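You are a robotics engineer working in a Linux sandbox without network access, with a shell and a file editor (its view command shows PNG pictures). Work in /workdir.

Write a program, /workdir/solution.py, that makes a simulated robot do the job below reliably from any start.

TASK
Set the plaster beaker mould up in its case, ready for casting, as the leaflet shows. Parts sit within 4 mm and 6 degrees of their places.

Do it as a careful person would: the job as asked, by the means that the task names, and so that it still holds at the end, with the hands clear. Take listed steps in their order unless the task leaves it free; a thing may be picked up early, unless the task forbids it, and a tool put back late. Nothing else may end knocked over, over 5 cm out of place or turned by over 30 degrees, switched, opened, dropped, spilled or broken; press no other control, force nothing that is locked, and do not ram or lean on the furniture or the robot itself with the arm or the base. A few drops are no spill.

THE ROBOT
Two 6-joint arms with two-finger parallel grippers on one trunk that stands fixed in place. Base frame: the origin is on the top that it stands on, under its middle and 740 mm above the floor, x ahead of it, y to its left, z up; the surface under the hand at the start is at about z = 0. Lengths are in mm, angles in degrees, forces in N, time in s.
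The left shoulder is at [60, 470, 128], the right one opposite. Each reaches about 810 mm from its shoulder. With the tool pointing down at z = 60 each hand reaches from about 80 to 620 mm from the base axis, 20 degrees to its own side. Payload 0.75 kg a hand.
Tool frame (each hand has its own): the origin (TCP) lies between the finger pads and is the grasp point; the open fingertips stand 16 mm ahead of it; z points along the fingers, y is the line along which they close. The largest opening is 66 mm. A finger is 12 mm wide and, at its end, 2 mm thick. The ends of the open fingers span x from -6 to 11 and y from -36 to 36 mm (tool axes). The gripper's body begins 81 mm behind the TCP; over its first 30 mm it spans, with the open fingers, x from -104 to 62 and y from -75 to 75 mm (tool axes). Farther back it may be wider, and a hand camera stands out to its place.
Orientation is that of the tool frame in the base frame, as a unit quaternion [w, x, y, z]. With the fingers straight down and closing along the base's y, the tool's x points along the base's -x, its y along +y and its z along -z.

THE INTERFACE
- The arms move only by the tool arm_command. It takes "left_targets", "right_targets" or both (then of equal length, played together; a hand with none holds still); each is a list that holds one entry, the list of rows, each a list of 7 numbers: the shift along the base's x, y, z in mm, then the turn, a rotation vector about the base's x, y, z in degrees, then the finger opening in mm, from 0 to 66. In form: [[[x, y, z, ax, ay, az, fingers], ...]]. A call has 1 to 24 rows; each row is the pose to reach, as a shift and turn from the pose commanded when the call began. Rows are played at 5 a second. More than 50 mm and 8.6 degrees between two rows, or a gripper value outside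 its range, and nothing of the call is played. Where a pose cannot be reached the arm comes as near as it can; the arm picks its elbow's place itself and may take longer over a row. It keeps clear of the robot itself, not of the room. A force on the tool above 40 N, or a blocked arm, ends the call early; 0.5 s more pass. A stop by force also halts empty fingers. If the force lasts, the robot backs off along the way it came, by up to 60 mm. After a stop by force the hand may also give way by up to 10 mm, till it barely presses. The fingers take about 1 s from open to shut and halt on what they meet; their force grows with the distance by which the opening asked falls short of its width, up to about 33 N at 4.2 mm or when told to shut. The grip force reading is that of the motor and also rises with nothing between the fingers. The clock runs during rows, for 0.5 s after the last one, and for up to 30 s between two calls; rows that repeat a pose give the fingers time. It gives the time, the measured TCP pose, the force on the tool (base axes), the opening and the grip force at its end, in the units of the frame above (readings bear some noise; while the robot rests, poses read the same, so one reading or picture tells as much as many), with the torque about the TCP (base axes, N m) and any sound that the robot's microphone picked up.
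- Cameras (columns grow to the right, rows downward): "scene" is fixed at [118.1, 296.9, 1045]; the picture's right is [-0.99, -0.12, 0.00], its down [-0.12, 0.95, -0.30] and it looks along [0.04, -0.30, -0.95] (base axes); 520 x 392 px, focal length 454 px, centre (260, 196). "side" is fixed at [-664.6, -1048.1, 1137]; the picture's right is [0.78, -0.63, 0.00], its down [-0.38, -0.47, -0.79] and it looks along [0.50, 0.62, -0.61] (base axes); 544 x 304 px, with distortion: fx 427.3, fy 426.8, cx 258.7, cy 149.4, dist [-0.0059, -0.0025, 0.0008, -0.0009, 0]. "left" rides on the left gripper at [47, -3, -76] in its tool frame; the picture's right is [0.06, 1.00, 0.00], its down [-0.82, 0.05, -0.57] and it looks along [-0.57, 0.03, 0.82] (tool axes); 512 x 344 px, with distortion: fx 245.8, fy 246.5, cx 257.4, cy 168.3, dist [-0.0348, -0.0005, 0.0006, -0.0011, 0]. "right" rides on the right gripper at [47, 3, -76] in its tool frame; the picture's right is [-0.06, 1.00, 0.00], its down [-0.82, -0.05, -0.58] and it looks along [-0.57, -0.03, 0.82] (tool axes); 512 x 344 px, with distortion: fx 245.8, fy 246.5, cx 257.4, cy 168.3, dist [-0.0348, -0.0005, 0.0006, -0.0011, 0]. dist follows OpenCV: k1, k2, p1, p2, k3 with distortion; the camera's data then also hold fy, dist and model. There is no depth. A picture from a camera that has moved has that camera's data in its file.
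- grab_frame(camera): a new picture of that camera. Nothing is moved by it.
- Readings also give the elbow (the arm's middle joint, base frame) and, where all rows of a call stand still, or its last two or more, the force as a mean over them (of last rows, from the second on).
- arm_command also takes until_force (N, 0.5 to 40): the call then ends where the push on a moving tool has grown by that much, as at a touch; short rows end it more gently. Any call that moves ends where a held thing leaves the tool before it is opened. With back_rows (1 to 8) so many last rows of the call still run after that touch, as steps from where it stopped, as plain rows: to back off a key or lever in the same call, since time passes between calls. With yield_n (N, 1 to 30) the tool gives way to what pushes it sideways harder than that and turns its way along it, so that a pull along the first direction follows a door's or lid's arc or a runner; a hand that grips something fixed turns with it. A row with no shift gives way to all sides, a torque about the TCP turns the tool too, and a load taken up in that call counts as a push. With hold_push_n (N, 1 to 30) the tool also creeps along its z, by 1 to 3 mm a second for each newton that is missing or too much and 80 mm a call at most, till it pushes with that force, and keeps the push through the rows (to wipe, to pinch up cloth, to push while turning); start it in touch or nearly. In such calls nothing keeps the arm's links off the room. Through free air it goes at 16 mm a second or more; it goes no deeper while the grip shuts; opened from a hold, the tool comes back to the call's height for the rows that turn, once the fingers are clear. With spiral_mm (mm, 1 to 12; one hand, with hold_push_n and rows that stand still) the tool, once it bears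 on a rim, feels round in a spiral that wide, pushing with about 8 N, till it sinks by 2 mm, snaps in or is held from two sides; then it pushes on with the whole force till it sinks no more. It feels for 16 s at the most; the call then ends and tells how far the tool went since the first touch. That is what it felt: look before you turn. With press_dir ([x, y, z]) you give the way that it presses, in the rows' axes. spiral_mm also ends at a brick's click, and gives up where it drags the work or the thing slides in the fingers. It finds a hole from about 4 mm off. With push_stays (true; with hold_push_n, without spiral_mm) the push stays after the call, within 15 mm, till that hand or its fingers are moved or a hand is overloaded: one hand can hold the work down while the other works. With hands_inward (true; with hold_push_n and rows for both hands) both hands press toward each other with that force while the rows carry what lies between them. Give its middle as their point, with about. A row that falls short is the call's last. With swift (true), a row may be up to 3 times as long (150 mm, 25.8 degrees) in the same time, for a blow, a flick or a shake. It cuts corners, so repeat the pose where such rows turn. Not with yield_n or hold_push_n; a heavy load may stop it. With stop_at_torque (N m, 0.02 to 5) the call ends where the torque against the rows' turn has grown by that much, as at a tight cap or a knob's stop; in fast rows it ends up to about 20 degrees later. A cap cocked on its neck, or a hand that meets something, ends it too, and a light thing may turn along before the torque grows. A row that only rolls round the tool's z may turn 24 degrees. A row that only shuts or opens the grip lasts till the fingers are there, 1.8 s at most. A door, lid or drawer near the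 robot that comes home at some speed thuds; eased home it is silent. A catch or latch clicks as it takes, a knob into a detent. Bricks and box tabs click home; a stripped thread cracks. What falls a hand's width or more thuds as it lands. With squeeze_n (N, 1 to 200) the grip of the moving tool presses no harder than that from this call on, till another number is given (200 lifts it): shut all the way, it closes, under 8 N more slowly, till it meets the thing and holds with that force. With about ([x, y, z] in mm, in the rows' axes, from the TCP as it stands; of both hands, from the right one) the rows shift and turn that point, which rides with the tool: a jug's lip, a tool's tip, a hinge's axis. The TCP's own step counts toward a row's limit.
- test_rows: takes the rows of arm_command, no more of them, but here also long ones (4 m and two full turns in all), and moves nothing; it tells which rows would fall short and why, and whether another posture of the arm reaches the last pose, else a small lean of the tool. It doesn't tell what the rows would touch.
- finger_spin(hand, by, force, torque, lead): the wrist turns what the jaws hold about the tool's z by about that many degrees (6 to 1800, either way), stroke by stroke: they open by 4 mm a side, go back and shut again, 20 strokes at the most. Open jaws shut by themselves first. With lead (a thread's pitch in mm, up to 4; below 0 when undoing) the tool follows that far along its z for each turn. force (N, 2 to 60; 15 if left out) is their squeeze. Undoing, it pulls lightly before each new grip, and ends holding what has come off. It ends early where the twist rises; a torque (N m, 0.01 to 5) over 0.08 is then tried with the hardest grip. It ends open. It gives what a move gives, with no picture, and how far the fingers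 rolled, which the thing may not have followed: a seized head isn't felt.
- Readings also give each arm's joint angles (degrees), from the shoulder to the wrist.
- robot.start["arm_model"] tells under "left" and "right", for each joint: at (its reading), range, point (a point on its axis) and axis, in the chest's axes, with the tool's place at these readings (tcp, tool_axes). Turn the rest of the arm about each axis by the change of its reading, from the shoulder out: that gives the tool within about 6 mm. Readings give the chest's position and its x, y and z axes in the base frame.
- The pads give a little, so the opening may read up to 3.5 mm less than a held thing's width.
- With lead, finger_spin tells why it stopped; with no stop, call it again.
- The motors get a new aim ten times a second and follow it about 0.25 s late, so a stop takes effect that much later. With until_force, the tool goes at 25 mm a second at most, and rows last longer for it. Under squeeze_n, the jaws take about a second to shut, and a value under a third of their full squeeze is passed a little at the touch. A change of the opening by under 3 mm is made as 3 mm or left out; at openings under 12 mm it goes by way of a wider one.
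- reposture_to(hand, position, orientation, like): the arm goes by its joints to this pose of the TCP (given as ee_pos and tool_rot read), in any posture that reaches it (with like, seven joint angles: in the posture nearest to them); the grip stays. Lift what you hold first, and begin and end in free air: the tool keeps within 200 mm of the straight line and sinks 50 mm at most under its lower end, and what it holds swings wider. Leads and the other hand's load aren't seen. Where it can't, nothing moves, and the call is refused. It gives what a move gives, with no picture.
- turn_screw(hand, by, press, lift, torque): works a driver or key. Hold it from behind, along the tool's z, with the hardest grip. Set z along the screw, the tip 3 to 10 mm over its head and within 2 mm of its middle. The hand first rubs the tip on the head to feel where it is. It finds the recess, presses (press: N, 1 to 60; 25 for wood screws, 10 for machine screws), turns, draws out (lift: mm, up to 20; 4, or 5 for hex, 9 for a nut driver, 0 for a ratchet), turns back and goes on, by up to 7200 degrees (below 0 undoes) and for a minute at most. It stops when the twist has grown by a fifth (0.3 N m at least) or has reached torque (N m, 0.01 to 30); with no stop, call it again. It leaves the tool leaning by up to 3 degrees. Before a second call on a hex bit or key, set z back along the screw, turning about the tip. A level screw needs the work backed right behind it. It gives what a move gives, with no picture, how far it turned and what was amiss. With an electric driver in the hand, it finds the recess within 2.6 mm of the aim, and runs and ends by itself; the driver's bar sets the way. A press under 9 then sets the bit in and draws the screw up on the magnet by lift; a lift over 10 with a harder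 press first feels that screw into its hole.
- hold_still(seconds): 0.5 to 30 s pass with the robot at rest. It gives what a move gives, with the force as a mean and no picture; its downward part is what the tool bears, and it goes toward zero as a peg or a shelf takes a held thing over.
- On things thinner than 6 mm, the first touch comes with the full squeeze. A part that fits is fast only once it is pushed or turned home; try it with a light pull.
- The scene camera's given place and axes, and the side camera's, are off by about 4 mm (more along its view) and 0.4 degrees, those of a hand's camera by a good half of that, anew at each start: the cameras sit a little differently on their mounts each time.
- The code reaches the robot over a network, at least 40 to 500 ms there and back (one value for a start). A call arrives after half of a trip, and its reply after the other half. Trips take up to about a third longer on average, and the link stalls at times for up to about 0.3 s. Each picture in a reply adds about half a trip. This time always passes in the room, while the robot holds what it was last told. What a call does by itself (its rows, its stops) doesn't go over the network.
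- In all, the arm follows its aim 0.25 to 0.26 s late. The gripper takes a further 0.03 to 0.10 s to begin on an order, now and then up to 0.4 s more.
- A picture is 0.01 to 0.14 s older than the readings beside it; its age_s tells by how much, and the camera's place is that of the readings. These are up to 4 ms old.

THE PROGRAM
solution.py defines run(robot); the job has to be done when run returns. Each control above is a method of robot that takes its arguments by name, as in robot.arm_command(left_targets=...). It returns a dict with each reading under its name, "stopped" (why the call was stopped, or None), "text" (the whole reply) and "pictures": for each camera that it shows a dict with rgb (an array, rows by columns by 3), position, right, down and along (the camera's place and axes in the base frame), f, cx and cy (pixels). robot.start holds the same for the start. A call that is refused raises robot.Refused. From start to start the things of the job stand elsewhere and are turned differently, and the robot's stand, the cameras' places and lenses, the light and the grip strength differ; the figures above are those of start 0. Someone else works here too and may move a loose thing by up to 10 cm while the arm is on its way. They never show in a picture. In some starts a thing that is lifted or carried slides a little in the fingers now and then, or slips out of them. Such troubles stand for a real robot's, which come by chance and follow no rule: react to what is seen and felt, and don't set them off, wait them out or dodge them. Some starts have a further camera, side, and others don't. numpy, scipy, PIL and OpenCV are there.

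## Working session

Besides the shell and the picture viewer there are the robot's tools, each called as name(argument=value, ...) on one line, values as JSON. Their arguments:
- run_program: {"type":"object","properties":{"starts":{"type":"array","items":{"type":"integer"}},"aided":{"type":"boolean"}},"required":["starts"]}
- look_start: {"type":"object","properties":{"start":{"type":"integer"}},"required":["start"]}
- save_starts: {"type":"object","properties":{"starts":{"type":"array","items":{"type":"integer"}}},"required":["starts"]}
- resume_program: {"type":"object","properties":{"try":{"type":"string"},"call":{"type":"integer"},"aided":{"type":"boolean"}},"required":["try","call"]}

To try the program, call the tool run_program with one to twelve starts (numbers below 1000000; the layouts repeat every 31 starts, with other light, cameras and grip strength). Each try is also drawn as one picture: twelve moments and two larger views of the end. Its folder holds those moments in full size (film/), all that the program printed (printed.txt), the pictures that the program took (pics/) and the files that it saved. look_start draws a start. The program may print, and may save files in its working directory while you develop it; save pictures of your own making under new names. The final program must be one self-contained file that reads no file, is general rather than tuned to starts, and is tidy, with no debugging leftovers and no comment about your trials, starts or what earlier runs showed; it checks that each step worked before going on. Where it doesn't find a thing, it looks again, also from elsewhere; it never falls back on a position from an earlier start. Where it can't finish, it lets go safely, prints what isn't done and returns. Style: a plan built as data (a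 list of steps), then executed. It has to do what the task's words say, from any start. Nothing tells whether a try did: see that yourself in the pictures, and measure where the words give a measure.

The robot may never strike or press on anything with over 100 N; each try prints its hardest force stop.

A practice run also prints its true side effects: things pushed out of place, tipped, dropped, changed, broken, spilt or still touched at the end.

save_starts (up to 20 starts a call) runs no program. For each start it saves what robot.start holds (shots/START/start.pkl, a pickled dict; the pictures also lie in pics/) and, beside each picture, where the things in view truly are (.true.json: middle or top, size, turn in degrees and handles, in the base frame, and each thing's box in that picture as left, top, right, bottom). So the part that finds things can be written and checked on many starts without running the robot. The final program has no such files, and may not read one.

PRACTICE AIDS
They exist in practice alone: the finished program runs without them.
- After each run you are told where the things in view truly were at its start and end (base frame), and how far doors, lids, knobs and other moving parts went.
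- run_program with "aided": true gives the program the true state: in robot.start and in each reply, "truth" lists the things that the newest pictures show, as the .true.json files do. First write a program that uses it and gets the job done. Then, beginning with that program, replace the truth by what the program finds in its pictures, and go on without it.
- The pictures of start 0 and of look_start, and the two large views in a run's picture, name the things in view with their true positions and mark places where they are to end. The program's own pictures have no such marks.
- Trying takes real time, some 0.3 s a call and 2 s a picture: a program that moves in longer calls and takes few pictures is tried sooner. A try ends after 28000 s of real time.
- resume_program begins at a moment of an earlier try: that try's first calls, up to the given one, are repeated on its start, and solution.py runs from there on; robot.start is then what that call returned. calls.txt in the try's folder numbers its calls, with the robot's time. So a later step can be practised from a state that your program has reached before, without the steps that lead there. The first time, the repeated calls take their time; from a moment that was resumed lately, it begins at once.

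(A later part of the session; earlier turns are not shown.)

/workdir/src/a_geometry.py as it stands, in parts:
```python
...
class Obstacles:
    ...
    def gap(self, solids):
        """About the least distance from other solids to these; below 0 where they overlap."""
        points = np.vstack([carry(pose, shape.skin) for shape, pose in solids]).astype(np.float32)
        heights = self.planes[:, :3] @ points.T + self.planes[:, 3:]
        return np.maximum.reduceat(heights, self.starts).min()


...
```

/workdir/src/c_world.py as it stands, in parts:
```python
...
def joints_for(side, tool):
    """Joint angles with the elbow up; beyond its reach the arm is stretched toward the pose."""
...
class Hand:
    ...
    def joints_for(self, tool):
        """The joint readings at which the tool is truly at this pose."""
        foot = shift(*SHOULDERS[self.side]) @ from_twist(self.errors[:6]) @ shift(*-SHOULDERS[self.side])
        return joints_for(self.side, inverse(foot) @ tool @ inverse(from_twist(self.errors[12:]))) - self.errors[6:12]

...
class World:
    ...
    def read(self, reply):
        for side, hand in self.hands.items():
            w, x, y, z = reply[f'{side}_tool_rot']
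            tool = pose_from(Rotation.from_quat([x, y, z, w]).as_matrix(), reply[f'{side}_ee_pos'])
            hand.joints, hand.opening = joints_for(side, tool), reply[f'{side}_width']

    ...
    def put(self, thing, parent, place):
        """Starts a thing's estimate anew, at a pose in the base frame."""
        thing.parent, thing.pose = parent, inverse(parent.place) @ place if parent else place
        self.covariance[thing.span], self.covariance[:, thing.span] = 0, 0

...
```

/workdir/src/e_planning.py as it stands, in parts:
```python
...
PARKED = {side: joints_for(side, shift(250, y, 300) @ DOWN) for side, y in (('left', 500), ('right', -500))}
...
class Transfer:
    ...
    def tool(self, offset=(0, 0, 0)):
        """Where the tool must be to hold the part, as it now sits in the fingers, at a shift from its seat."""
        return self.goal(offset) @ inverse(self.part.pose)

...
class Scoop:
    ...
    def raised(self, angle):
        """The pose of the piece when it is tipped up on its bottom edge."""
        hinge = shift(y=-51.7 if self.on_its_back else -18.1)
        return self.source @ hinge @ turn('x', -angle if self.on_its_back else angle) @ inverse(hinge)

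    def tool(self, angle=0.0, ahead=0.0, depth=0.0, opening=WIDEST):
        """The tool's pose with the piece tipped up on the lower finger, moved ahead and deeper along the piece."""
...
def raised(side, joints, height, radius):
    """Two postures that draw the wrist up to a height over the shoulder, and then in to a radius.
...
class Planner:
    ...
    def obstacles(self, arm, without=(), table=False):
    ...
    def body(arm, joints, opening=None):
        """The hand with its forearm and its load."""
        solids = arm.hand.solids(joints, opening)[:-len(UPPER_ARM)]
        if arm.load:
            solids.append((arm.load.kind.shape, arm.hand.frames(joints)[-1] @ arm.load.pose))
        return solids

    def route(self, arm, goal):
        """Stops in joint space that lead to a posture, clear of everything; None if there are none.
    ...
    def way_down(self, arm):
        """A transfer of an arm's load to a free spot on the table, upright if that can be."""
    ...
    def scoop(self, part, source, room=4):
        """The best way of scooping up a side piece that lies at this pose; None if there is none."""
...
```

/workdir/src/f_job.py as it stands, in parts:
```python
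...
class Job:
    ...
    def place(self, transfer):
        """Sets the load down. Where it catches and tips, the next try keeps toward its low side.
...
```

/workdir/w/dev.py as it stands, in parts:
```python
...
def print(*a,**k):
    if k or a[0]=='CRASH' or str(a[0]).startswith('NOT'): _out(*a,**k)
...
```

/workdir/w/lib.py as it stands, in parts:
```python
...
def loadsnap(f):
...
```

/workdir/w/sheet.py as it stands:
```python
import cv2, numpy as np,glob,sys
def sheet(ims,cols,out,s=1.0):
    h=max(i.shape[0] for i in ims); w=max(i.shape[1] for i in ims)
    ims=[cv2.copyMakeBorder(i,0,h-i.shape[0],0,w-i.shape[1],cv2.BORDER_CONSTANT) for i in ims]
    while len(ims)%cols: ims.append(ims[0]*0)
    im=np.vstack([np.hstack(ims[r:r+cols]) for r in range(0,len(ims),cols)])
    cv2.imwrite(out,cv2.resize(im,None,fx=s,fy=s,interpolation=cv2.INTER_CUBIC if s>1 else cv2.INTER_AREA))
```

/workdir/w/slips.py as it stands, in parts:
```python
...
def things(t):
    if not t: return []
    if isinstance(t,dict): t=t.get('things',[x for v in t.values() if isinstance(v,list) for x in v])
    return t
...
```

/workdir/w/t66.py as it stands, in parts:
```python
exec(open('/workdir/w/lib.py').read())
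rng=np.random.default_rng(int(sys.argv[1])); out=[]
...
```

```bash
cd /workdir && cat src/f_job.py src/d_motion.py
```

```text
# ---------------------------------------------------------------- the job

@dataclass(frozen=True, eq=False)
class Step:
    what: str
    kind: Kind
    seat: np.ndarray     # in the frame of the case, whose y points away from the robot


COLLAR_LEVEL = FLOOR + SIDE_HEIGHT
PLAN = [
    Step('the foot piece into the recess', FOOT, standing(0, 0, 0, FLOOR - PEG_HEIGHT)),
    Step('the near side piece into the case', SIDE, standing(0, 0, 0, FLOOR)),
    Step('the right side piece into the case', SIDE, standing(0, 0, 90, FLOOR)),
    Step('the far side piece into the case', SIDE, standing(0, 0, 180, FLOOR)),
    Step('the left side piece into the case', SIDE, standing(0, 0, 270, FLOOR)),
    Step('the near collar half onto the keys', COLLAR, standing(0, 0, 0, COLLAR_LEVEL)),
    Step('the far collar half onto the keys', COLLAR, standing(0, 0, 180, COLLAR_LEVEL)),
    Step('the band onto the shoulders', BAND, standing(0, 0, 0, FLOOR + SHOULDER_HEIGHT)),
    Step('the filling cup into the collar', CUP, standing(0, 0, 0, COLLAR_LEVEL + COLLAR_HEIGHT - SPIGOT_HEIGHT)),
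]
SETBACKS_A_STEP, MOVES_A_STEP = 10, 8
VIGOURS = (1, 1.3, 1.7, 1, 2.2, 0.6, 1.5)
SEARCH_POINTS = [(10, -240), (10, 240), (130, 0), (400, 0), *itertools.product((200, 430), (-400, -200, 200, 400))]


def sits_at(part, seat):
    """Whether a part in the case is at a seat, with a margin to the task's 4 mm and 6 degrees."""
    middle = part.kind.shape.middle
    error, period = inverse(seat) @ part.pose, part.kind.period or 1e-3
    twisted = (yaw_of(error) + period / 2) % period - period / 2
    return np.linalg.norm(carry(error, middle) - middle) < 3.2 and np.hypot(lean_of(error), twisted) < 4


class Job:
    def __init__(self, robot):
        self.robot, self.world = robot, World(robot.start)
        self.arms = [Arm(robot, self.world, side) for side in SHOULDERS]
        self.planner = Planner(self.world, self.arms)
        self.seated, self.overviews, self.watcher = {}, [], None
        self.started = self.calibrated = False

    # ---- seeing

    def snap(self, name):
        return self.world.take_in(name, self.robot.grab_frame(camera=name)['pictures'][name])

    def views(self, arm):
        """New views from an arm's camera and from a watching one."""
        return {looker.side: self.snap(looker.side) for looker in (arm, self.watcher) if looker}

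    def inspect(self, name, barred=()):
        """Gives a new view, after dropping from the world what is no longer there and looking for what is missing."""
        world, view = self.world, self.snap(name)
        matches = world.track(view, name)
        if name == 'scene' and matches[world.case].bad:
            world.loosen(world.case, ON_TABLE * (30, 30, 1, 1, 1, 8))
            matches = world.track(view, name, world.case)
        elif name != 'scene' and matches[world.case].samples > 150 and matches[world.case].sharp < 0.55:
            world.doubt(world.hands[name])
            matches = world.track(view, name)
        for thing, match in matches.items():
            if match.bad and (name == 'scene' or match.samples > 80) and not thing.parent and thing is not world.case:
                world.forget(thing)
        if world.missing:
            world.find_missing(view, name, barred)
            world.track(view, name)
        return view

    def survey(self):
        """Finds everything: from above, and with the hands' cameras what is hidden there or in doubt."""
        world = self.world
        self.overviews.append(self.inspect('scene', barred=[part.last_seen for part in world.lost]))
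        for part in world.lost:
            self.look_closely(part, world.suspect_spot(self.overviews, part))
        likeliest = sorted(SEARCH_POINTS, key=lambda point: -world.unexplained(self.overviews[-1], point))
        for x, y in [part.last_seen for part in world.lost] + likeliest if world.missing else ():
            arm = self.arms[0 if y > 0 else 1]
            if self.reach(arm, [joints for _, joints in self.planner.viewpoints(arm, (x, y, 30), 200)]):
                self.inspect(arm.side)
                self.travel(arm, PARKED[arm.side])
            if not world.missing:
                break
        if world.missing:
            self.inspect('scene')
        for part in world.lost:
            if not self.look_closely(part, world.case.middle[:2]):
                self.look_closely(part, part.last_seen)
        if world.missing:
            raise Setback('not found: ' + ', '.join(thing.kind.name for thing in world.missing))

    def look_closely(self, part, point):
        """Looks for a lost part round a point, from several sides; tells whether it was found."""
        for arm in self.arms[::1 if point[1] > 0 else -1]:
            sightings = []
            for joints in self.planner.round_about(arm, (*point, 40), 190):
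                if self.reach(arm, [joints]):
                    view = self.snap(arm.side)
                    self.world.track(view, arm.side)
                    sightings.append(self.world.sighting(view, arm.side))
            self.world.find_closely(sightings, part, point)
            self.withdraw()
            if part.pose is not None:
                return True
        return False

    def calibrate(self):
        """Each hand looks at the case from several sides, which shows the errors of its arm."""
        for arm in self.arms:
            for joints in self.planner.round_about(arm, carry(self.world.case.place, (0, 0, RIM)), 170):
                if self.reach(arm, [joints]):
                    self.inspect(arm.side)
            self.travel(arm, PARKED[arm.side])
        self.calibrated = True

    def check_free(self, arm, part):
        """Looks whether a part that no hand holds is where it is thought to be, and after a loss which way up."""
        world, views, freedom = self.world, self.views(arm), np.ones(6) if part.parent else ON_TABLE
        if not world.refit(views, part, [freedom, 4 * freedom]).good:
            world.forget(part)
            raise Setback(f'the {part.kind.name} is not where it was')
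        if part.last_seen and part.kind is COLLAR and world.mixed_up(views[arm.side], arm.side, part):
            world.put(part, part.parent, part.turned_over)
            raise Setback(f'the {part.kind.name} is the other way up')

    def check_held(self, arm, strict=True):
        """Looks how the load sits in the fingers now."""
        world, part = self.world, arm.load
        if not arm.gripping:
            raise Setback(f'the {part.kind.name} is not in the fingers')
        spreads, pivot = np.outer((1, 3, 7), IN_FINGERS), arm.hand.place @ FINGER_TIP
        if world.refit(self.views(arm), part, spreads, pivot).sharp < 0.33 and strict:
            raise Setback(f'the {part.kind.name} sits oddly in the fingers')

    # ---- moving

    def reach(self, arm, postures):
        """Takes an arm to the first of some postures to which it has a clear way; tells whether there is one."""
        for joints in postures[:6]:
            stops = self.planner.route(arm, joints)
            if stops:
                arm.swing(stops)
                return True
        return False

    def travel(self, arm, joints):
        if not self.reach(arm, [joints]):
            raise Setback(f'the {arm.side} arm has no clear way')

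    def watch(self, transfer):
        """Posts the idle hand where its camera sees the seat, if it can get to such a place."""
        idle = next(arm for arm in self.arms if arm is not transfer.arm)
        if self.reach(idle, self.planner.watchpoints(idle, transfer)):
            self.watcher = idle

    def pick(self, transfer):
        arm, part, grip = transfer.arm, transfer.part, transfer.grip
        handling, tip = HANDLING[part.kind], FINGER_TIP[:3, 3]
        self.planner.tried.append(transfer)
        arm.opening = opening_for(transfer.width)
        self.travel(arm, arm.hand.joints_for(above(part.kind, part.place, grip, 30)))
        self.check_free(arm, part)
        arm.slide([above(part.kind, part.place, grip, 8)])
        self.check_free(arm, part)
        arm.trim(above(part.kind, part.place, grip, 8), tip, 1.5)
        deeper = 0.0
        for repeat in range(4):
            arm.slide([shift(z=-deeper) @ part.place @ grip], pace=8, learn=False)
            short = -arm.miss(part.place @ grip, tip)[2]
            if not 2 < abs(short) < 7:
                break
            if repeat:
                deeper += 0.6 * short
        if short > 4:
            raise Setback(f'the fingers do not get round the {part.kind.name}')
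        arm.trim(part.place @ grip, tip, 0.8)
        arm.set_fingers(0, squeeze_n=handling.squeeze)
        lift = handling.way_in.approach[-1][2] + 10 if part.parent else 25
        self.world.put(part, arm.hand, part.place)
        self.world.loosen(part, (0.4, 0.4, 0.1, 1.3, 0.5, 1), part.place @ shift(*part.kind.base.mean(0)))
        arm.load, arm.width = part, transfer.width
        arm.lift(lift)
        self.check_held(arm)

    def scoop_up(self, part, scoop):
        """The fingertip feels for the table, and goes under the piece in low hops, as it would stick if it pressed."""
        arm = scoop.arm
        self.planner.scooped.append((part, arm, scoop.steepness))
        arm.opening = WIDEST
        self.travel(arm, arm.hand.joints_for(scoop.stops[0]))
        self.check_free(arm, part)
        scoop = replace(scoop, source=part.place)
        _, before, _, around = scoop.stops
        for _ in range(2):
            arm.slide([shift(z=-4) @ before], pace=8, learn=False)
        felt = -arm.miss(before, FINGER_TIP[:3, 3])[2]
        arm.sweep([shift(z=felt + rise) @ scoop.tool(ahead=ahead) for ahead, rise in HOPS])
        steep = max(scoop.steepness - 3, 48)
        arm.sweep([scoop.tool(share * (steep - 8), 6 + 4 * share) for share in eased(16)])
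        arm.set_fingers(42)
        arm.slide([scoop.tool(steep, 10, 26, 42), around], pace=4, learn=False)
        arm.set_fingers(0, squeeze_n=HANDLING[SIDE].squeeze)
        self.world.put(part, arm.hand, arm.hand.place @ scoop.held)
        self.world.loosen(part, 3 * IN_FINGERS, arm.hand.place)
        arm.load, arm.width = part, HANDLING[SIDE].width
        arm.lift(30)
        self.check_held(arm, strict=False)

    def push(self, part, shove):
        arm = shove.arm
        arm.opening = shove.opening
        self.travel(arm, arm.hand.joints_for(shove.tools[0]))
        arm.slide(shove.tools[1:2], learn=False)
        (arm.rub if shove.pressing else arm.sweep)(shove.tools[1:])
        self.world.put(part, None, shove.move @ part.place)
        self.withdraw()
        self.world.forget(part)

    def work_free(self, parts):
        """Of some parts that no hand can grip, stands one up by scooping it, or shoves one into the open."""
        for part in parts:
            if scoop := self.planner.scoop(part, part.place):
                self.scoop_up(part, scoop)
                return self.place(self.planner.way_down(scoop.arm))
        for part in parts:
            if shove := bottom_of(part.kind, part.place) < 10 and self.planner.shove(part):
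                return self.push(part, shove)
        raise Setback(f'no hand can get at the {parts[0].kind.name}')

    def lower(self, transfer, stops, vigour, bias):
        """Takes the load down through some stops, and looks where it has got to."""
        shifts = swaying(transfer.offsets.mean(0), np.multiply(stops, (vigour, vigour, 1, vigour)) + (*bias, 0, 0))
        transfer.arm.steer([transfer.tool(offset) for offset in shifts], transfer.lead)
        self.check_held(transfer.arm, strict=bool(transfer.bed))

    def sink(self, transfer, vigour, bias):
        """Lowers the load into its seat; tells whether it got there, or stopped or tipped on something."""
        *stages, last = transfer.way_in.stages
        for stops in stages:
            self.lower(transfer, stops, vigour, bias)
            if transfer.offsets[:, 2].max() > stops[-1][2] + 5.5 or transfer.lean > 3:
                return False
        self.lower(transfer, last, vigour, bias)
        if 1.6 < transfer.offsets[:, 2].mean() < 6 and transfer.lean < 3:
            self.lower(transfer, [(0, 0, -5, 1.2)], vigour, bias)
        return transfer.offsets[:, 2].mean() < 2.4

    def place(self, transfer):
        """Sets the load down. Where it catches and tips, the next try keeps toward its low side.

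        A part that has been lost before, and does not go in at all, is taken to be upside down.
        """
        arm, part, approach = transfer.arm, transfer.part, transfer.way_in.approach
        self.travel(arm, arm.hand.joints_for(transfer.tool(approach[0])))
        if arm.gripping:
            self.watch(transfer)
        self.check_held(arm, strict=bool(transfer.bed))
        bias, leeway = np.zeros(2), 1 if transfer.bed else 3
        for vigour in VIGOURS:
            arm.slide([transfer.tool(offset) for offset in approach[1:]])
            self.check_held(arm, strict=bool(transfer.bed))
            miss = arm.miss(transfer.tool(approach[-1]), transfer.lead) / leeway
            if np.hypot(*miss[:2]) < 4 and miss[2] < 6 and np.linalg.norm(miss[3:]) < 2:
                arm.trim(transfer.tool(approach[-1]), transfer.lead, 0.8 * leeway)
                if self.sink(transfer, vigour, bias) or not transfer.bed:
                    return self.release(transfer)
                bias = 0.5 * bias + np.clip(20 * (inverse(transfer.goal()) @ part.place)[:2, 2], -1, 1)
            arm.lift(approach[-2][2] + 4 - transfer.offsets[:, 2].min())
        if part.last_seen and part.kind in TWO_FACED and transfer.bed:
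            self.world.put(part, arm.hand, part.turned_over)
            part.last_seen = None
        raise Setback(f'the {part.kind.name} does not go into its place')

    def release(self, transfer):
        arm, part, world = transfer.arm, transfer.part, self.world
        arm.set_fingers(arm.hand.opening + 12)
        arm.load = None
        world.put(part, transfer.bed, transfer.goal())
        for thing in world.known:
            if transfer.bed and transfer.bed in (thing, thing.parent):
                world.loosen(thing, (0.6, 0.6, 0.05, 0.05, 0.05, 0.3))
        arm.lift(top_of(part.kind, part.place) + 30 - (arm.hand.place @ FINGER_TIP)[2, 3])
        self.check_free(arm, part)

    def withdraw(self):
        """Leaves both hands empty and parked, whatever they were at."""
        self.watcher = None
        for arm in sorted(self.arms, key=lambda arm: bool(arm.load)):
            if arm.load and not arm.gripping:
                arm.set_fingers(max(arm.hand.opening, arm.width) + 12)
                self.world.forget(arm.load)
                arm.load = None
            if abs(arm.hand.joints - PARKED[arm.side]).max() > 5:
                arm.lift(min(190 - arm.hand.place[2, 3], 64))
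                if arm.load:
                    self.place(self.planner.way_down(arm))
                    return self.withdraw()
                self.travel(arm, PARKED[arm.side])

    def let_go(self):
        """Lowers whatever is still held onto what lies under it, and opens the hand."""
        for arm in self.arms:
            if arm.load:
                arm.slide([shift(z=-self.planner.room_below(arm)) @ arm.hand.place], learn=False)
                arm.set_fingers(arm.hand.opening + 12)
                self.world.put(arm.load, None, arm.load.place)
                arm.load = None
            arm.lift(80)

    def start(self):
        """Learns how the hands' cameras sit, and takes the arms out of the view from above."""
        for arm in self.arms:
            self.world.fit_fingers(self.world.take_in(arm.side, self.robot.start['pictures'][arm.side]), arm.side)
            arm.anchor()
            arm.swing(raised(arm.side, arm.hand.joints, 350, 420)[1:] + [PARKED[arm.side]])
        self.started = True

    def candidates(self, step):
        """The parts to choose from for a step: one that is astray in the case comes first, and a fallen one last."""
        parts = [thing for thing in self.world.known if thing.kind is step.kind and thing not in self.seated.values()]
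        return [part for part in parts if part.parent] or [part for part in parts if part.upright] or parts

    def attempt(self, step):
        """Brings a part to the step's seat, by way of the table if one arm cannot do it alone."""
        if not self.started:
            self.start()
        if not self.calibrated:
            self.withdraw()
            self.survey()
            self.calibrate()
        for _ in range(MOVES_A_STEP):
            self.withdraw()
            self.survey()
            parts = self.candidates(step)
            if doubted := next((part for part in self.world.known if part.doubtful), None):
                self.world.forget(doubted)
                self.look_closely(doubted, doubted.last_seen)
            elif transfer := self.planner.transfer(parts, step.seat):
                self.pick(transfer)
                self.place(transfer)
                if transfer.bed and sits_at(transfer.part, step.seat):
                    self.seated[step] = transfer.part
                    return
            else:
                self.work_free(parts)
        raise Setback(f'the {step.kind.name} does not stay in its place')

    def persist(self, action, *arguments):
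        """Tries an action again after each setback; tells whether it came to its end."""
        for _ in range(SETBACKS_A_STEP):
            try:
                action(*arguments)
                return True
            except (Setback, self.robot.Refused) as trouble:
                print(f'Setback: {trouble}')
        return False


def run(robot):
    job = Job(robot)
    for step in PLAN:
        if not job.persist(job.attempt, step):
            break
    if not job.persist(job.withdraw):
        job.persist(job.let_go)
    for step in PLAN:
        print('Done:' if step in job.seated else 'NOT done:', step.what)
# ---------------------------------------------------------------- moving an arm

WIDEST = 66


class Arm:
    """Brings an arm's joints to rest at wanted readings.

    Friction leaves each joint behind its command, by an amount that depends on the way it
    last turned. The commands lead by that lag, and the lag is learnt from every free move.
    """

    def __init__(self, robot, world, side):
        self.robot, self.world, self.side, self.hand = robot, world, side, world.hands[side]
        self.learnt = np.zeros((2, 6))
        self.command, self.opening = self.hand.joints, WIDEST
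        self.load, self.width = None, None

    @property
    def gripping(self):
        """Whether the fingers stand about as far apart as the load is wide."""
        return 0.55 * self.width < self.hand.opening < self.width + 8

    def lags(self, joints):
        """Reading less command, for joints that rise (first row) and for joints that fall."""
        frames = joint_frames(self.side, joints)
        elbow, wrist = ((inverse(frames[0]) @ frames[k])[0, 3] for k in (2, 3))
        sag = (0.75 * elbow + 1.25 * wrist) / 102 - 6
        return self.learnt + [[-0.12, 0.12 + 0.08 * sag, -0.12, -0.07, -0.16, -0.12],
                              [0.11, 2.15 + 0.25 * sag, 0.85, 0.12, 0.25, 0.18]]

    def anchor(self):
        """Gives the arm a known command, the one that holds it where it is."""
        self.command = np.clip(self.hand.joints - self.lags(self.hand.joints).mean(0), JOINTS_LOW, JOINTS_HIGH)
        tool = tool_at(self.side, self.command)
        x, y, z, w = Rotation.from_matrix(tool[:3, :3]).as_quat().tolist()
        self.world.read(self.robot.reposture_to(hand=self.side, position=tool[:3, 3].tolist(),
                                                orientation=[w, x, y, z]))

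    def _step(self, start, end):
        start, end = tool_at(self.side, start), tool_at(self.side, end)
        return np.r_[end[:3, 3] - start[:3, 3], to_twist(end @ inverse(start))[3:]]

    def play(self, commands, **options):
        """Plays joint commands, one a row, with more rows where a step would be too long."""
        rows = [self.command]
        for command in commands:
            step = self._step(rows[-1], command)
            count = 1 + int(max(np.linalg.norm(step[:3]) / 42, np.linalg.norm(step[3:]) / 7.4))
            rows += list(np.linspace(rows[-1], command, count + 1)[1:])
        for k in range(1, len(rows), 24):
            batch = rows[k:k + 24]
            targets = [[*self._step(self.command, row).tolist(), float(self.opening)] for row in batch]
            reply = self.robot.arm_command(**{f'{self.side}_targets': [targets]}, **options)
            self.world.read(reply)
            self.command = batch[-1]
            if reply['stopped'] or 'out of reach' in reply['text']:
                self.anchor()
                raise Setback(reply['stopped'] or f'the {self.side} arm fell short')

    def follow(self, path, learn=True, **options):
        """Goes through a list of joint readings, and then rests every joint in the middle of its friction."""
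        commands, at, command = [], self.hand.joints, self.command
        way = travelled = np.zeros(6)
        for joints in path:
            heading = np.where(abs(joints - at) > 0.015, np.sign(joints - at), 0)
            rising, falling = self.lags(joints)
            lag = np.where(heading > 0, rising, falling)
            if not commands:
                command = np.where(heading, 0.25 * command + 0.75 * (at - lag), command)
                commands.append(command)
            command = np.where(heading, joints - lag, command)
            travelled = np.where(heading * way < 0, 0, travelled) + abs(heading * (joints - at))
            way, at = np.where(heading, heading, way), np.where(heading, joints, at)
            commands.append(command)
        self.play(commands + [command, command, np.where(way, at - self.lags(at).mean(0), command)], **options)
        if learn:
            missed = np.clip(self.hand.joints - at, -1, 1) * (travelled > 0.4)
            self.learnt += missed * np.where([way > 0, way < 0], 0.5, 0.25)

    def swing(self, stops):
        """Goes by its joints from stop to stop, slowing at each."""
        path, at = [], self.hand.joints
        for stop in stops:
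            length = max(np.linalg.norm(self._step(at, stop)[:3]) / 22, abs(stop - at).max() / 4.2)
            path += [at + (stop - at) * share for share in eased(length)]
            at = stop
        self.follow(path)

    def _checked(self, path):
        if not all(within_limits(joints, 0.5) for joints in path):
            raise Setback(f'the {self.side} arm cannot reach that far')
        return path

    def slide(self, tools, pace=12, learn=True):
        """Takes the tool in straight lines through some true poses, by about this many mm a row."""
        path, at = [], self.hand.place
        for tool in tools:
            twist = to_twist(inverse(at) @ tool)
            length = max(np.linalg.norm(twist[:3]) / pace, np.linalg.norm(twist[3:]) / 3)
            path += [self.hand.joints_for(at @ from_twist(twist * share)) for share in eased(length)]
            at = tool
        self.follow(self._checked(path), learn)

    def sweep(self, tools):
        """Takes the tool through true poses, one a row."""
        self.follow(self._checked([self.hand.joints_for(tool) for tool in tools]), learn=False)

    def rub(self, tools):
        """Takes the tool through true poses, one a row, while it presses down."""
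        path = self._checked([self.hand.joints_for(tool) for tool in tools[:1] * 14 + tools])
        self.follow(path, learn=False, hold_push_n=10, press_dir=[0, 0, -1])
        self.anchor()

    def lift(self, height):
        """Raises the tool by this much, or as far as the arm reaches."""
        for rise in np.arange(height, 0, -8):
            if within_limits(self.hand.joints_for(shift(z=rise) @ self.hand.place), 3):
                return self.slide([shift(z=rise) @ self.hand.place])

    def miss(self, tool, point, joints=None):
        """The shift of a point given in the tool's frame, and the turn, that are lacking to a pose."""
        at = self.hand.place if joints is None else self.hand.frames(joints)[-1]
        return np.r_[carry(tool, point) - carry(at, point), to_twist(tool @ inverse(at))[3:]]

    def _trimmed(self, joints, tool, point):
        """The posture with a point of the tool brought over its place, by the joints that have little friction."""
        fine, frames = np.eye(6)[:, [0, 3, 4, 5]], self.hand.frames(joints)
        weights = np.diag(1 / np.array([0.15, 0.15, 5, 0.7, 0.7, 0.2]))
        gain = adjoint(shift(*-carry(frames[-1], point))) @ joint_twists(frames) @ fine
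        return joints + fine @ np.linalg.lstsq(weights @ gain, weights @ self.miss(tool, point, joints), rcond=None)[0]

    def trim(self, tool, point, near):
        """Brings a point of the tool this near to the upright through its place at a pose."""
        for _ in range(3):
            miss = self.miss(tool, point)
            if np.hypot(*miss[:2]) < near and abs(miss[5]) < near:
                break
            self.follow([self._trimmed(self.hand.joints, tool, point)], learn=False)

    def steer(self, tools, point):
        """Leads a point of the tool through poses, one a row, that differ mainly in their height."""
        levels = [self.hand.joints_for(shift(z=self.miss(tool, point)[2]) @ self.hand.place) for tool in tools]
        path = [self._trimmed(joints, tool, point) for joints, tool in zip(levels, tools)]
        self.follow(self._checked(path), learn=False)

    def set_fingers(self, opening, **options):
        self.opening = min(opening, WIDEST)
        self.play([self.command] * 7, **options)


def eased(length):
    """Shares of a way that start and end slowly, a few more than its length in rows."""
    if length < 1e-3:
        return []
    return (1 - np.cos(np.linspace(0, np.pi, 2 + int(length + min(length, 2))))[1:]) / 2
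```

```bash
cd /workdir && cat w/dev.py && cat w/e23.py && cat w/lib.py && cat mk.sh && cat w/e25.py
```

```text
# ================= development hooks (not part of the final program)
import pickle, time, traceback
np.set_printoptions(precision=1, suppress=True, linewidth=220, sign=' ', floatmode='fixed')
_K={'side piece':SIDE,'collar half':COLLAR,'foot piece':FOOT,'filling cup':CUP,'mould band':BAND,'mould case':CASE,'leaflet':LEAFLET}
_D=dict(n=0,truth=None,time=0,calls=0,rec=[],job=None)
_GIVEUP=2; _KEEP=False
_log=open('log.txt','w')
def _L(*a): print('%3d %4.0f'%(_D['calls'],_D['time']),*a,file=_log,flush=True)
class _Robot:
    def __init__(s,r): s.r=r; s.start=r.start; s.Refused=r.Refused
    def __getattr__(s,n):
        def f(**kw):
            try: r=getattr(s.r,n)(**kw)
            except Exception as e: _L('REFUSED',n,str(e)[:300]); raise
            _D['calls']+=1; _D['time']=r.get('time',_D['time']); _D['rec'].append((n,kw,r)); _D['load']=_D['job'] and [a.load and a.load.kind.name for a in _D['job'].arms]; r['load']=_D['load']
            if n=='grab_frame': _D['truth']=r.get('truth'); _D['rgb']=r['pictures'][kw['camera']]['rgb']
            else:
                _D['last']=r
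                if r.get('stopped') or 'reach' in r['text'] or 'sound' in r['text'].lower() or 'heard' in r['text'].lower(): _L('REPLY',n,r.get('stopped'),[l for l in r['text'].split('\n') if not l.startswith(('left','right','chest','time','stopped'))])
            return r
        return f
def _truthlist():
    t=_D['truth']
    if not t: return []
    if isinstance(t,dict): t=t.get('things',[x for v in t.values() if isinstance(v,list) for x in v])
    return [x for x in t if x.get('name') in _K]
def _mid(k): return (k.shape.low+k.shape.high)/2
def _err(W,th):
    """estimate minus truth, relative to the case when seen, in the thing's frame"""
    T=_truthlist(); c=[t for t in T if _K[t['name']] is th.kind]
    if not c: return None
    cs=[t for t in T if t['name']=='mould case']
    if cs: _D['case']=cs[0]
    fix=np.eye(4); cs=_D.get('case')
    if cs and W.case.pose is not None:
        y=yaw_of(W.case.place); fix=standing(*cs['centre'][:2],y+(cs['yaw']-y+45)%90-45)@inverse(W.case.place)
    P=fix@th.place; m=carry(P,_mid(th.kind)); t=min(c,key=lambda t:np.linalg.norm(m-t['centre'])); p=th.kind.period or 1e-3; _D['t']=t
    return np.r_[(m-t['centre'])@P[:3,:3],(yaw_of(P)-t['yaw']+p/2)%p-p/2]
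def _overlay(W,view,name,s=2):
    cam=W.cameras[name]; im=cv2.resize(np.ascontiguousarray(np.clip(view.rgb[:,:,::-1],0,255)).astype(np.uint8),None,fx=s,fy=s,interpolation=cv2.INTER_CUBIC)
    none=np.zeros(len(W.covariance))
    for th,e in W._sight(view,cam,W.known,none).items():
        px,_=e.project(W.before(cam,th,none)[0])
        for p,o in zip(px,e.outer): cv2.circle(im,tuple(int(round(v*16)) for v in (p+.5)*s-.5),14,(0,0,255) if o else (255,0,255),-1,cv2.LINE_AA,4)
    return im
_track=World.track
def _t(W,view,name,doubted=None):
    t0=time.process_time(); pre=None if doubted is None else doubted.place
    m=_track(W,view,name,doubted); _D['n']+=1; dt=time.process_time()-t0
    s=' '.join('%s%d:%d/%.0f/%.0f%s'%(t.kind.name[:2],W.things.index(t),x.samples,x.sharp*100,x.filled*100,'' if x.good else '!' if x.bad else '?') for t,x in m.items() if x.seen and (t is doubted or t is W.case or not x.good))
    if doubted is not None:
        mid=shift(*_mid(doubted.kind)); s+=' | chg %s'%to_twist(inverse(pre@mid)@doubted.place@mid); e=_err(W,doubted)
        if e is not None: s+=' err %s'%e+(' tilt %s'%_D['t']['tilt'] if _D['t']['tilt'] else '')
    _L('  pic%d %s %.1fs'%(_D['n'],name,dt),s)
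    im=_overlay(W,view,name); cv2.putText(im,'%d %s'%(_D['n'],name),(8,26),0,.9,(0,255,255),2); cv2.imwrite('ov%03d.jpg'%_D['n'],im,[1,88])
    return m
World.track=_t
def _wrap(cls,name,after=None,before=None):
    f=getattr(cls,name)
    def g(s,*a,**k):
        if before: before(s,*a,**k)
        t0=time.process_time(); r=f(s,*a,**k); _D['dt']=time.process_time()-t0
        if after: after(s,r,*a,**k)
        return r
    setattr(cls,name,g)
_wrap(World,'find_missing',lambda W,r,*a:_L('  find %.1fs missing'%_D['dt'],[t.kind.name for t in W.missing],'leaflet',None if W.leaflet.pose is None else np.r_[W.leaflet.middle[:2],yaw_of(W.leaflet.pose)],[(t['centre'][:2],t['yaw']) for t in _truthlist() if t['name']=='leaflet']))
_wrap(Job,'attempt',before=lambda J,st:_L('STEP',st.what))
_wrap(Job,'calibrate',lambda J,r:[_L('  errors',a.side,a.hand.errors[:12]) for a in J.arms])
_wrap(Planner,'transfer',lambda P,t,*a:t and _L(' transfer %.1fs'%_D['dt'],t.arm.side,t.part.kind.name,P.world.things.index(t.part),'at',t.part.middle,'tilt %.0f'%(180-lean_of(t.grip)),'to','case' if t.bed else t.seat[:2,3]))
def _slid(A,r,tools,*a,**k):
    l=_D['last']; _L('  slide miss',A.miss(tools[-1],FINGER_TIP[:3,3]),'F',np.array(l[A.side+'_force']),'w %.1f'%A.hand.opening)
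_wrap(Arm,'slide',_slid)
_wrap(Arm,'trim',lambda A,r,tool,p,n:_L('  trim  miss',A.miss(tool,p)))
_wrap(Arm,'set_fingers',lambda A,r,o,**k:_L('  fingers',o,'->',A.hand.opening,_D['last'][A.side+'_finger_force']))
def _rel(J,r,t):
    if t.bed: _L(' RELEASED off',to_twist(inverse(t.seat@shift(*_mid(t.part.kind)))@t.part.pose@shift(*_mid(t.part.kind))),'lean %.1f'%lean_of(t.part.pose))
_wrap(Job,'release',_rel)
_wrap(Job,'sink',lambda J,r,t,v,b:_L('  SINK' if r else '  STALL',t.part.kind.name,v,t.offsets.mean(0)))
_wrap(Job,'lower',lambda J,r,t,st,v,b:_L('  lower to',st[-1],b,'at',t.offsets.mean(0),'max %.1f'%t.offsets[:,2].max(),'rot',to_twist(inverse(t.goal())@t.part.place)[3:],'F',np.array(_D['last'][t.arm.side+'_force'])))
_wrap(Job,'start',before=lambda J:_D.update(job=J))
_wrap(Job,'watch',lambda J,r,t:_L('  watcher %.1fs'%_D['dt'],J.watcher and J.watcher.hand.place[:3,3]))
def _snap(J):
    W=J.world
    pickle.dump(dict(cov=W.covariance,err={k:h.errors for k,h in W.hands.items()},cams={k:c.pose for k,c in W.cameras.items()},mounts=W.mounts,things=[(t.parent is W.case,t.pose) for t in W.things],learnt=[a.learnt for a in J.arms],seated={PLAN.index(k):W.things.index(v) for k,v in J.seated.items()},start=J.robot.start if 'pictures' in J.robot.start and len(J.robot.start['pictures'])>2 else _D['start0'],cal=J.calibrated),open('snap%03d.pkl'%_D['calls'],'wb'))
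    if _D.get('lost',0)>=_GIVEUP: raise RuntimeError('lost part')
_wrap(Job,'survey',before=_snap)
_init=Setback.__init__
def _sb(s,*a): Exception.__init__(s,*a); _D['lost']=_D.get('lost',0)+('not found' in a[0]); _L('SETBACK',*a)
Setback.__init__=_sb
_out=print
def print(*a,**k):
    if k or a[0]=='CRASH' or str(a[0]).startswith('NOT'): _out(*a,**k)
def _load(robot,f):
    S=pickle.load(open(f,'rb')); now=robot.start; robot.start=S['start']; J=_Job(robot); W=J.world; _D.update(job=J,start0=S['start'],last=now)
    W.covariance=S['cov']; W.mounts=S['mounts']
    for k,h in W.hands.items(): h.errors=S['err'][k]
    for k,c in W.cameras.items(): c.pose=S['cams'][k]
    for t,(inc,p,*rest) in zip(W.things,S['things']): t.parent,t.pose=(W.case if inc else None),p; t.last_seen=None if p is not None else (200,0)
    W.read(robot.hold_still(seconds=0.5))
    for a,l in zip(J.arms,S['learnt']): a.learnt=l; a.anchor()
    J.seated={PLAN[k]:W.things[v] for k,v in S['seated'].items()}; J.started=True; J.calibrated=S['cal']
    return J
_Job=Job; _RESUME=None
_run=run
def run(robot):
    global Job
    if _RESUME: Job=lambda r:_load(r,_RESUME)
    try: _run(_Robot(robot))
    except Exception as e: _L('CRASH',traceback.format_exc()[-600:] if 'lost part' not in str(e) else e); print('CRASH',traceback.format_exc()[-300:] if 'lost part' not in str(e) else e)
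    _L('END'); [r.pop('pictures',None) for _,_,r in _D['rec'] if not _KEEP]; print('calls',_D['calls']); pickle.dump((robot.start,_D['rec']),open('rec.pkl','wb'))
def _tr(J,arm,part,tag):
    J.snap(arm.side); t=[t for t in _truthlist() if t['name']==part.kind.name]
    t=t and min(t,key=lambda t:np.linalg.norm(part.middle-t['centre']))
    _L('NOTE',tag,'w %.1f'%arm.hand.opening,'tip',(arm.hand.place@FINGER_TIP)[:3,3],t and {k:t[k] for k in('centre','yaw','tilt')})
_wrap(_Job,'scoop_up',before=lambda J,p,s:_L('NOTE scoop',s.arm.side,'%.0f'%lean_of(p.place),s.steepness,s.tilt,s.yaw,p.middle))
_wrap(Planner,'shove',lambda P,s,p:_L('NOTE shove %.0fs'%_D['dt'],p.middle,'%.0f'%yaw_of(p.place),s and (s.arm.side,s.pressing,carry(s.move,p.middle),'%.0f'%yaw_of(s.move@p.place))))
_wrap(Planner,'_turning',lambda P,t,p:t and _L('NOTE turning %.0fs'%_D['dt'],t.arm.side,t.width,'%.0f'%lean_of(p.place),p.middle,'slants %.0f %.0f'%(180-lean_of(p.place@t.grip),180-lean_of(t.seat@t.grip)),t.seat[:3,3]))
def _fc(W,r,S,p,pt):
    seen=[]; o=[]
    for m,q,l in getattr(W,'offers',[]):
        if all(np.linalg.norm(q[:3,3]-x[:3,3])>12 for x in seen) and len(seen)<2: seen.append(q); o.append('%.0f %s %.0f %.0f %d'%(100*m,carry(q,p.kind.shape.middle).round().astype(int),lean_of(q),yaw_of(q),l))
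    _L('NOTE closely %.0fs'%_D['dt'],p.kind.name[:4],len(S),np.round(pt).astype(int),p.pose is not None,o,'TRUE',[(t['centre'],t['tilt'],t['yaw']) for t in _truthlist() if _K[t['name']] is p.kind and np.hypot(*np.subtract(t['centre'][:2],pt))<130])
_wrap(World,'find_closely',_fc)

_att=_Job.attempt
_Job.attempt=lambda J,st:None if st in J.seated else _att(J,st)
_RESUME='/workdir/runs/049_start86/snap047.pkl'; _GIVEUP=1
def _pushed(J,r,p,s):
    _L('NOTE pushed', [(t['centre'],t['tilt'],t['yaw']) for t in (J.snap('scene'),_truthlist())[1] if t['name']==p.kind.name and t['tilt']>3])
_wrap(_Job,'push',_pushed)
_l0=_load
def _load(robot,f):
    J=_l0(robot,f)
    for t in J.world.missing: t.last_seen=(401,71)
    return J
import os,sys,glob,pickle,json,time
os.environ['OMP_NUM_THREADS']=os.environ['OPENBLAS_NUM_THREADS']='1'
for _f in sorted(glob.glob(os.environ.get('SRC','/workdir/src')+'/[a-x]_*.py')): exec(compile(open(_f).read(),_f,'exec'))
cv2.setNumThreads(1); np.set_printoptions(precision=1,suppress=True,linewidth=220)
def loadpic(f):
    d=json.load(open(f[:-4]+'.json')); d['rgb']=cv2.imread(f)[:,:,::-1]; return d
def loadsnap(f):
    S=pickle.load(open(f,'rb'))
    class R: start=S['start']
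    J=Job(R); W=J.world
    W.covariance=S['cov']; W.mounts=S['mounts']
    for k,h in W.hands.items(): h.errors=S['err'][k]; h.joints=PARKED[k].copy()
    for k,c in W.cameras.items(): c.pose=S['cams'][k]
    for t,(inc,p,*rest) in zip(W.things,S['things']): t.parent,t.pose=(W.case if inc else None),p; t.last_seen=None if p is not None else (200,0)
    J.seated={PLAN[k]:W.things[v] for k,v in S['seated'].items()}
    return J
def overlay(W,view,name,s=2):
    cam=W.cameras[name]; im=cv2.resize(np.ascontiguousarray(np.clip(view.rgb[:,:,::-1],0,255)).astype(np.uint8),None,fx=s,fy=s,interpolation=cv2.INTER_CUBIC)
    none=np.zeros(len(W.covariance))
    for th,e in W._sight(view,cam,W.known,none).items():
        px,_=e.project(W.before(cam,th,none)[0])
        for p,o in zip(px,e.outer): cv2.circle(im,tuple(int(round(v*16)) for v in (p+.5)*s-.5),14,(0,0,255) if o else (255,0,255),-1,cv2.LINE_AA,4)
    return im
exec(open('/workdir/w/sheet.py').read())
#!/bin/sh
cd /workdir; if [ "$1" = final ]; then cat src/[a-x]_*.py > solution.py; else cat src/[a-x]_*.py w/dev.py $1 > solution.py; fi; python -c "import ast;ast.parse(open('solution.py').read())"; wc -l solution.py
_GIVEUP=1
def _pushed(J,r,p,s):
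    _L('NOTE pushed', [(t['centre'],t['tilt'],t['yaw']) for t in (J.snap('scene'),_truthlist())[1] if t['name']==p.kind.name and t['tilt']>3])
_wrap(_Job,'push',_pushed)
```

View /workdir/runs/057_start125/film.png

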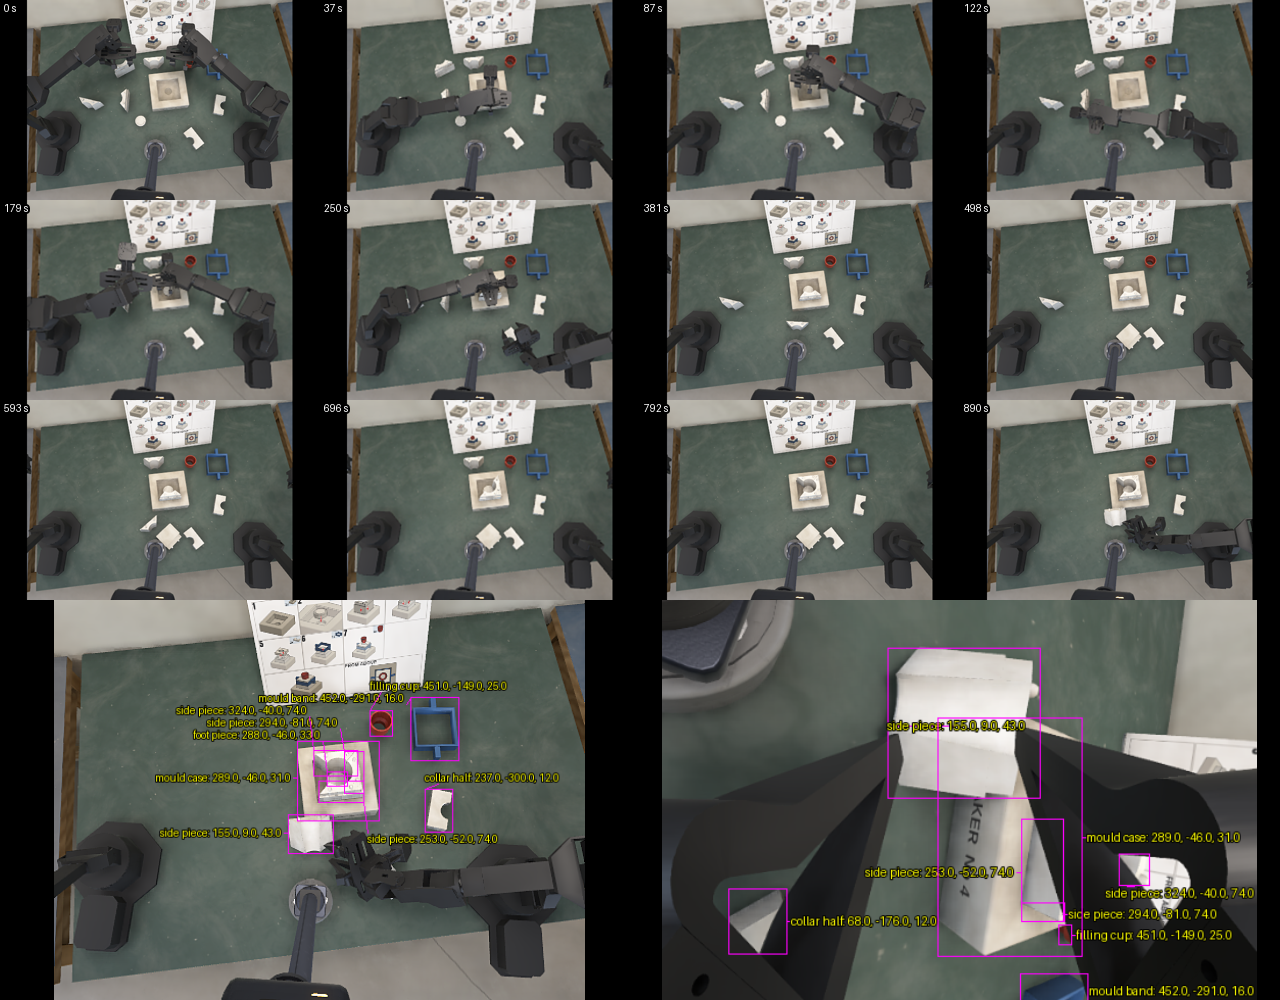

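```bash
cd /workdir && cat > w/t70.py <<'E'
exec(open('/workdir/w/lib.py').read())
J=loadsnap('runs/057_start125/snap290.pkl'); W=J.world; P=J.planner
st,rec=pickle.load(open('runs/057_start125/rec.pkl','rb'))
arm=J.arms[1]; part=W.things[6]
sc=P.scoop(part,part.place); print(sc.arm.side,sc.steepness,sc.tilt,sc.yaw)
for call in (305,307):
    W.read(rec[call-1][2])
    W.put(part,arm.hand,arm.hand.place@sc.held); arm.load,arm.width=part,22.5
    print(call,arm.hand.joints,arm.hand.place[:3,3],arm.hand.place[:3,2])
    t=P.way_down(arm); goal=arm.hand.joints_for(t.tool(t.way_in.approach[0])); print(' goal',goal,t.seat[:3,3])
    obs=P.obstacles(arm,table=True)
    print(' gaps',obs.gap(P.body(arm,arm.hand.joints)),obs.gap(P.body(arm,goal)))
    print(' route',P.route(arm,goal) is not None,'park',P.route(arm,PARKED['right']) is not None)
    for nm,j in (('start',arm.hand.joints),('goal',goal)):
      for h in (0,200,300,400):
        for r in (600,380):
            up=raised('right',j,h,r); s=[j,*up]
            print('  ',nm,h,r,[round(obs.gap(P.body(arm,q))) for a,b in zip(s,s[1:]) for q in np.linspace(a,b,6)])
E
python w/t70.py; grep -n "FIXTURES" -A6 src/a_geometry.py | head -40
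```

```text
right 45 -8 180
305 [  97.     4.1  127.2  -72.8   28.  -147.5] [ 97.7 -42.9  86.8] [ 0.4  0.6 -0.7]
 goal [ 86.2  29.7  71.7  -7.2  84.2 132. ] [ 85.3 -24.7   0. ]
 gaps 19.344055 36.00241
 route False park False
   start 0 600 [19, 19, 19, 19, 19, 19, 19, 19, 19, 19, 19, 19]
   start 0 380 [19, 19, 19, 19, 19, 19, 19, 19, 19, 19, 19, 19]
   start 200 600 [19, 13, 12, 29, 36, 42, 42, 42, 42, 42, 42, 42]
   start 200 380 [19, 13, 12, 29, 36, 42, 42, 42, 42, 42, 42, 42]
   start 300 600 [19, 13, 0, 33, 57, 64, 64, 64, 64, 64, 64, 64]
   start 300 380 [19, 13, 0, 33, 57, 64, 64, 64, 64, 64, 64, 64]
   start 400 600 [19, 13, 2, 53, 88, 87, 87, 87, 87, 87, 87, 87]
   start 400 380 [19, 13, 2, 53, 88, 87, 87, 87, 87, 87, 87, 87]
   goal 0 600 [36, 36, 36, 36, 36, 36, 36, 36, 36, 36, 36, 36]
   goal 0 380 [36, 36, 36, 36, 36, 36, 36, 36, 35, 33, 24, 21]
   goal 200 600 [36, 36, 36, 36, 37, 37, 37, 37, 37, 37, 37, 37]
   goal 200 380 [36, 36, 36, 36, 37, 37, 37, 36, 35, 33, 31, 29]
   goal 300 600 [36, 36, 38, 62, 79, 88, 88, 88, 88, 88, 88, 88]
   goal 300 380 [36, 36, 38, 62, 79, 88, 88, 89, 88, 87, 84, 81]
   goal 400 600 [36, 39, 73, 90, 105, 119, 119, 119, 120, 120, 120, 121]
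   goal 400 380 [36, 39, 73, 90, 105, 119, 119, 119, 119, 118, 118, 117]
307 [  97.    -0.8  124.1  -59.1   31.4 -162.9] [ 97.3 -44.1 124.6] [ 0.4  0.6 -0.7]
 goal [ 86.2  29.7  71.7  -7.2  84.2 132. ] [ 85.3 -24.7   0. ]
 gaps 30.300732 36.00241
 route False park False
   start 0 600 [30, 30, 30, 30, 30, 30, 30, 30, 30, 30, 30, 30]
   start 0 380 [30, 30, 30, 30, 30, 30, 30, 30, 30, 30, 30, 30]
   start 200 600 [30, 20, 17, 34, 38, 42, 42, 42, 42, 42, 42, 42]
   start 200 380 [30, 20, 17, 34, 38, 42, 42, 42, 42, 42, 42, 42]
   start 300 600 [30, 20, 5, 37, 58, 64, 64, 64, 64, 64, 64, 64]
   start 300 380 [30, 20, 5, 37, 58, 64, 64, 64, 64, 64, 64, 64]
   start 400 600 [30, 21, 8, 54, 88, 87, 87, 87, 87, 87, 87, 87]
   start 400 380 [30, 21, 8, 54, 88, 87, 87, 87, 87, 87, 87, 87]
   goal 0 600 [36, 36, 36, 36, 36, 36, 36, 36, 36, 36, 36, 36]
   goal 0 380 [36, 36, 36, 36, 36, 36, 36, 36, 35, 33, 24, 21]
   goal 200 600 [36, 36, 36, 36, 37, 37, 37, 37, 37, 37, 37, 37]
   goal 200 380 [36, 36, 36, 36, 37, 37, 37, 36, 35, 33, 31, 29]
   goal 300 600 [36, 36, 38, 62, 79, 88, 88, 88, 88, 88, 88, 88]
   goal 300 380 [36, 36, 38, 62, 79, 88, 88, 89, 88, 87, 84, 81]
   goal 400 600 [36, 39, 73, 90, 105, 119, 119, 119, 120, 120, 120, 121]
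   goal 400 380 [36, 39, 73, 90, 105, 119, 119, 119, 119, 118, 118, 117]
```

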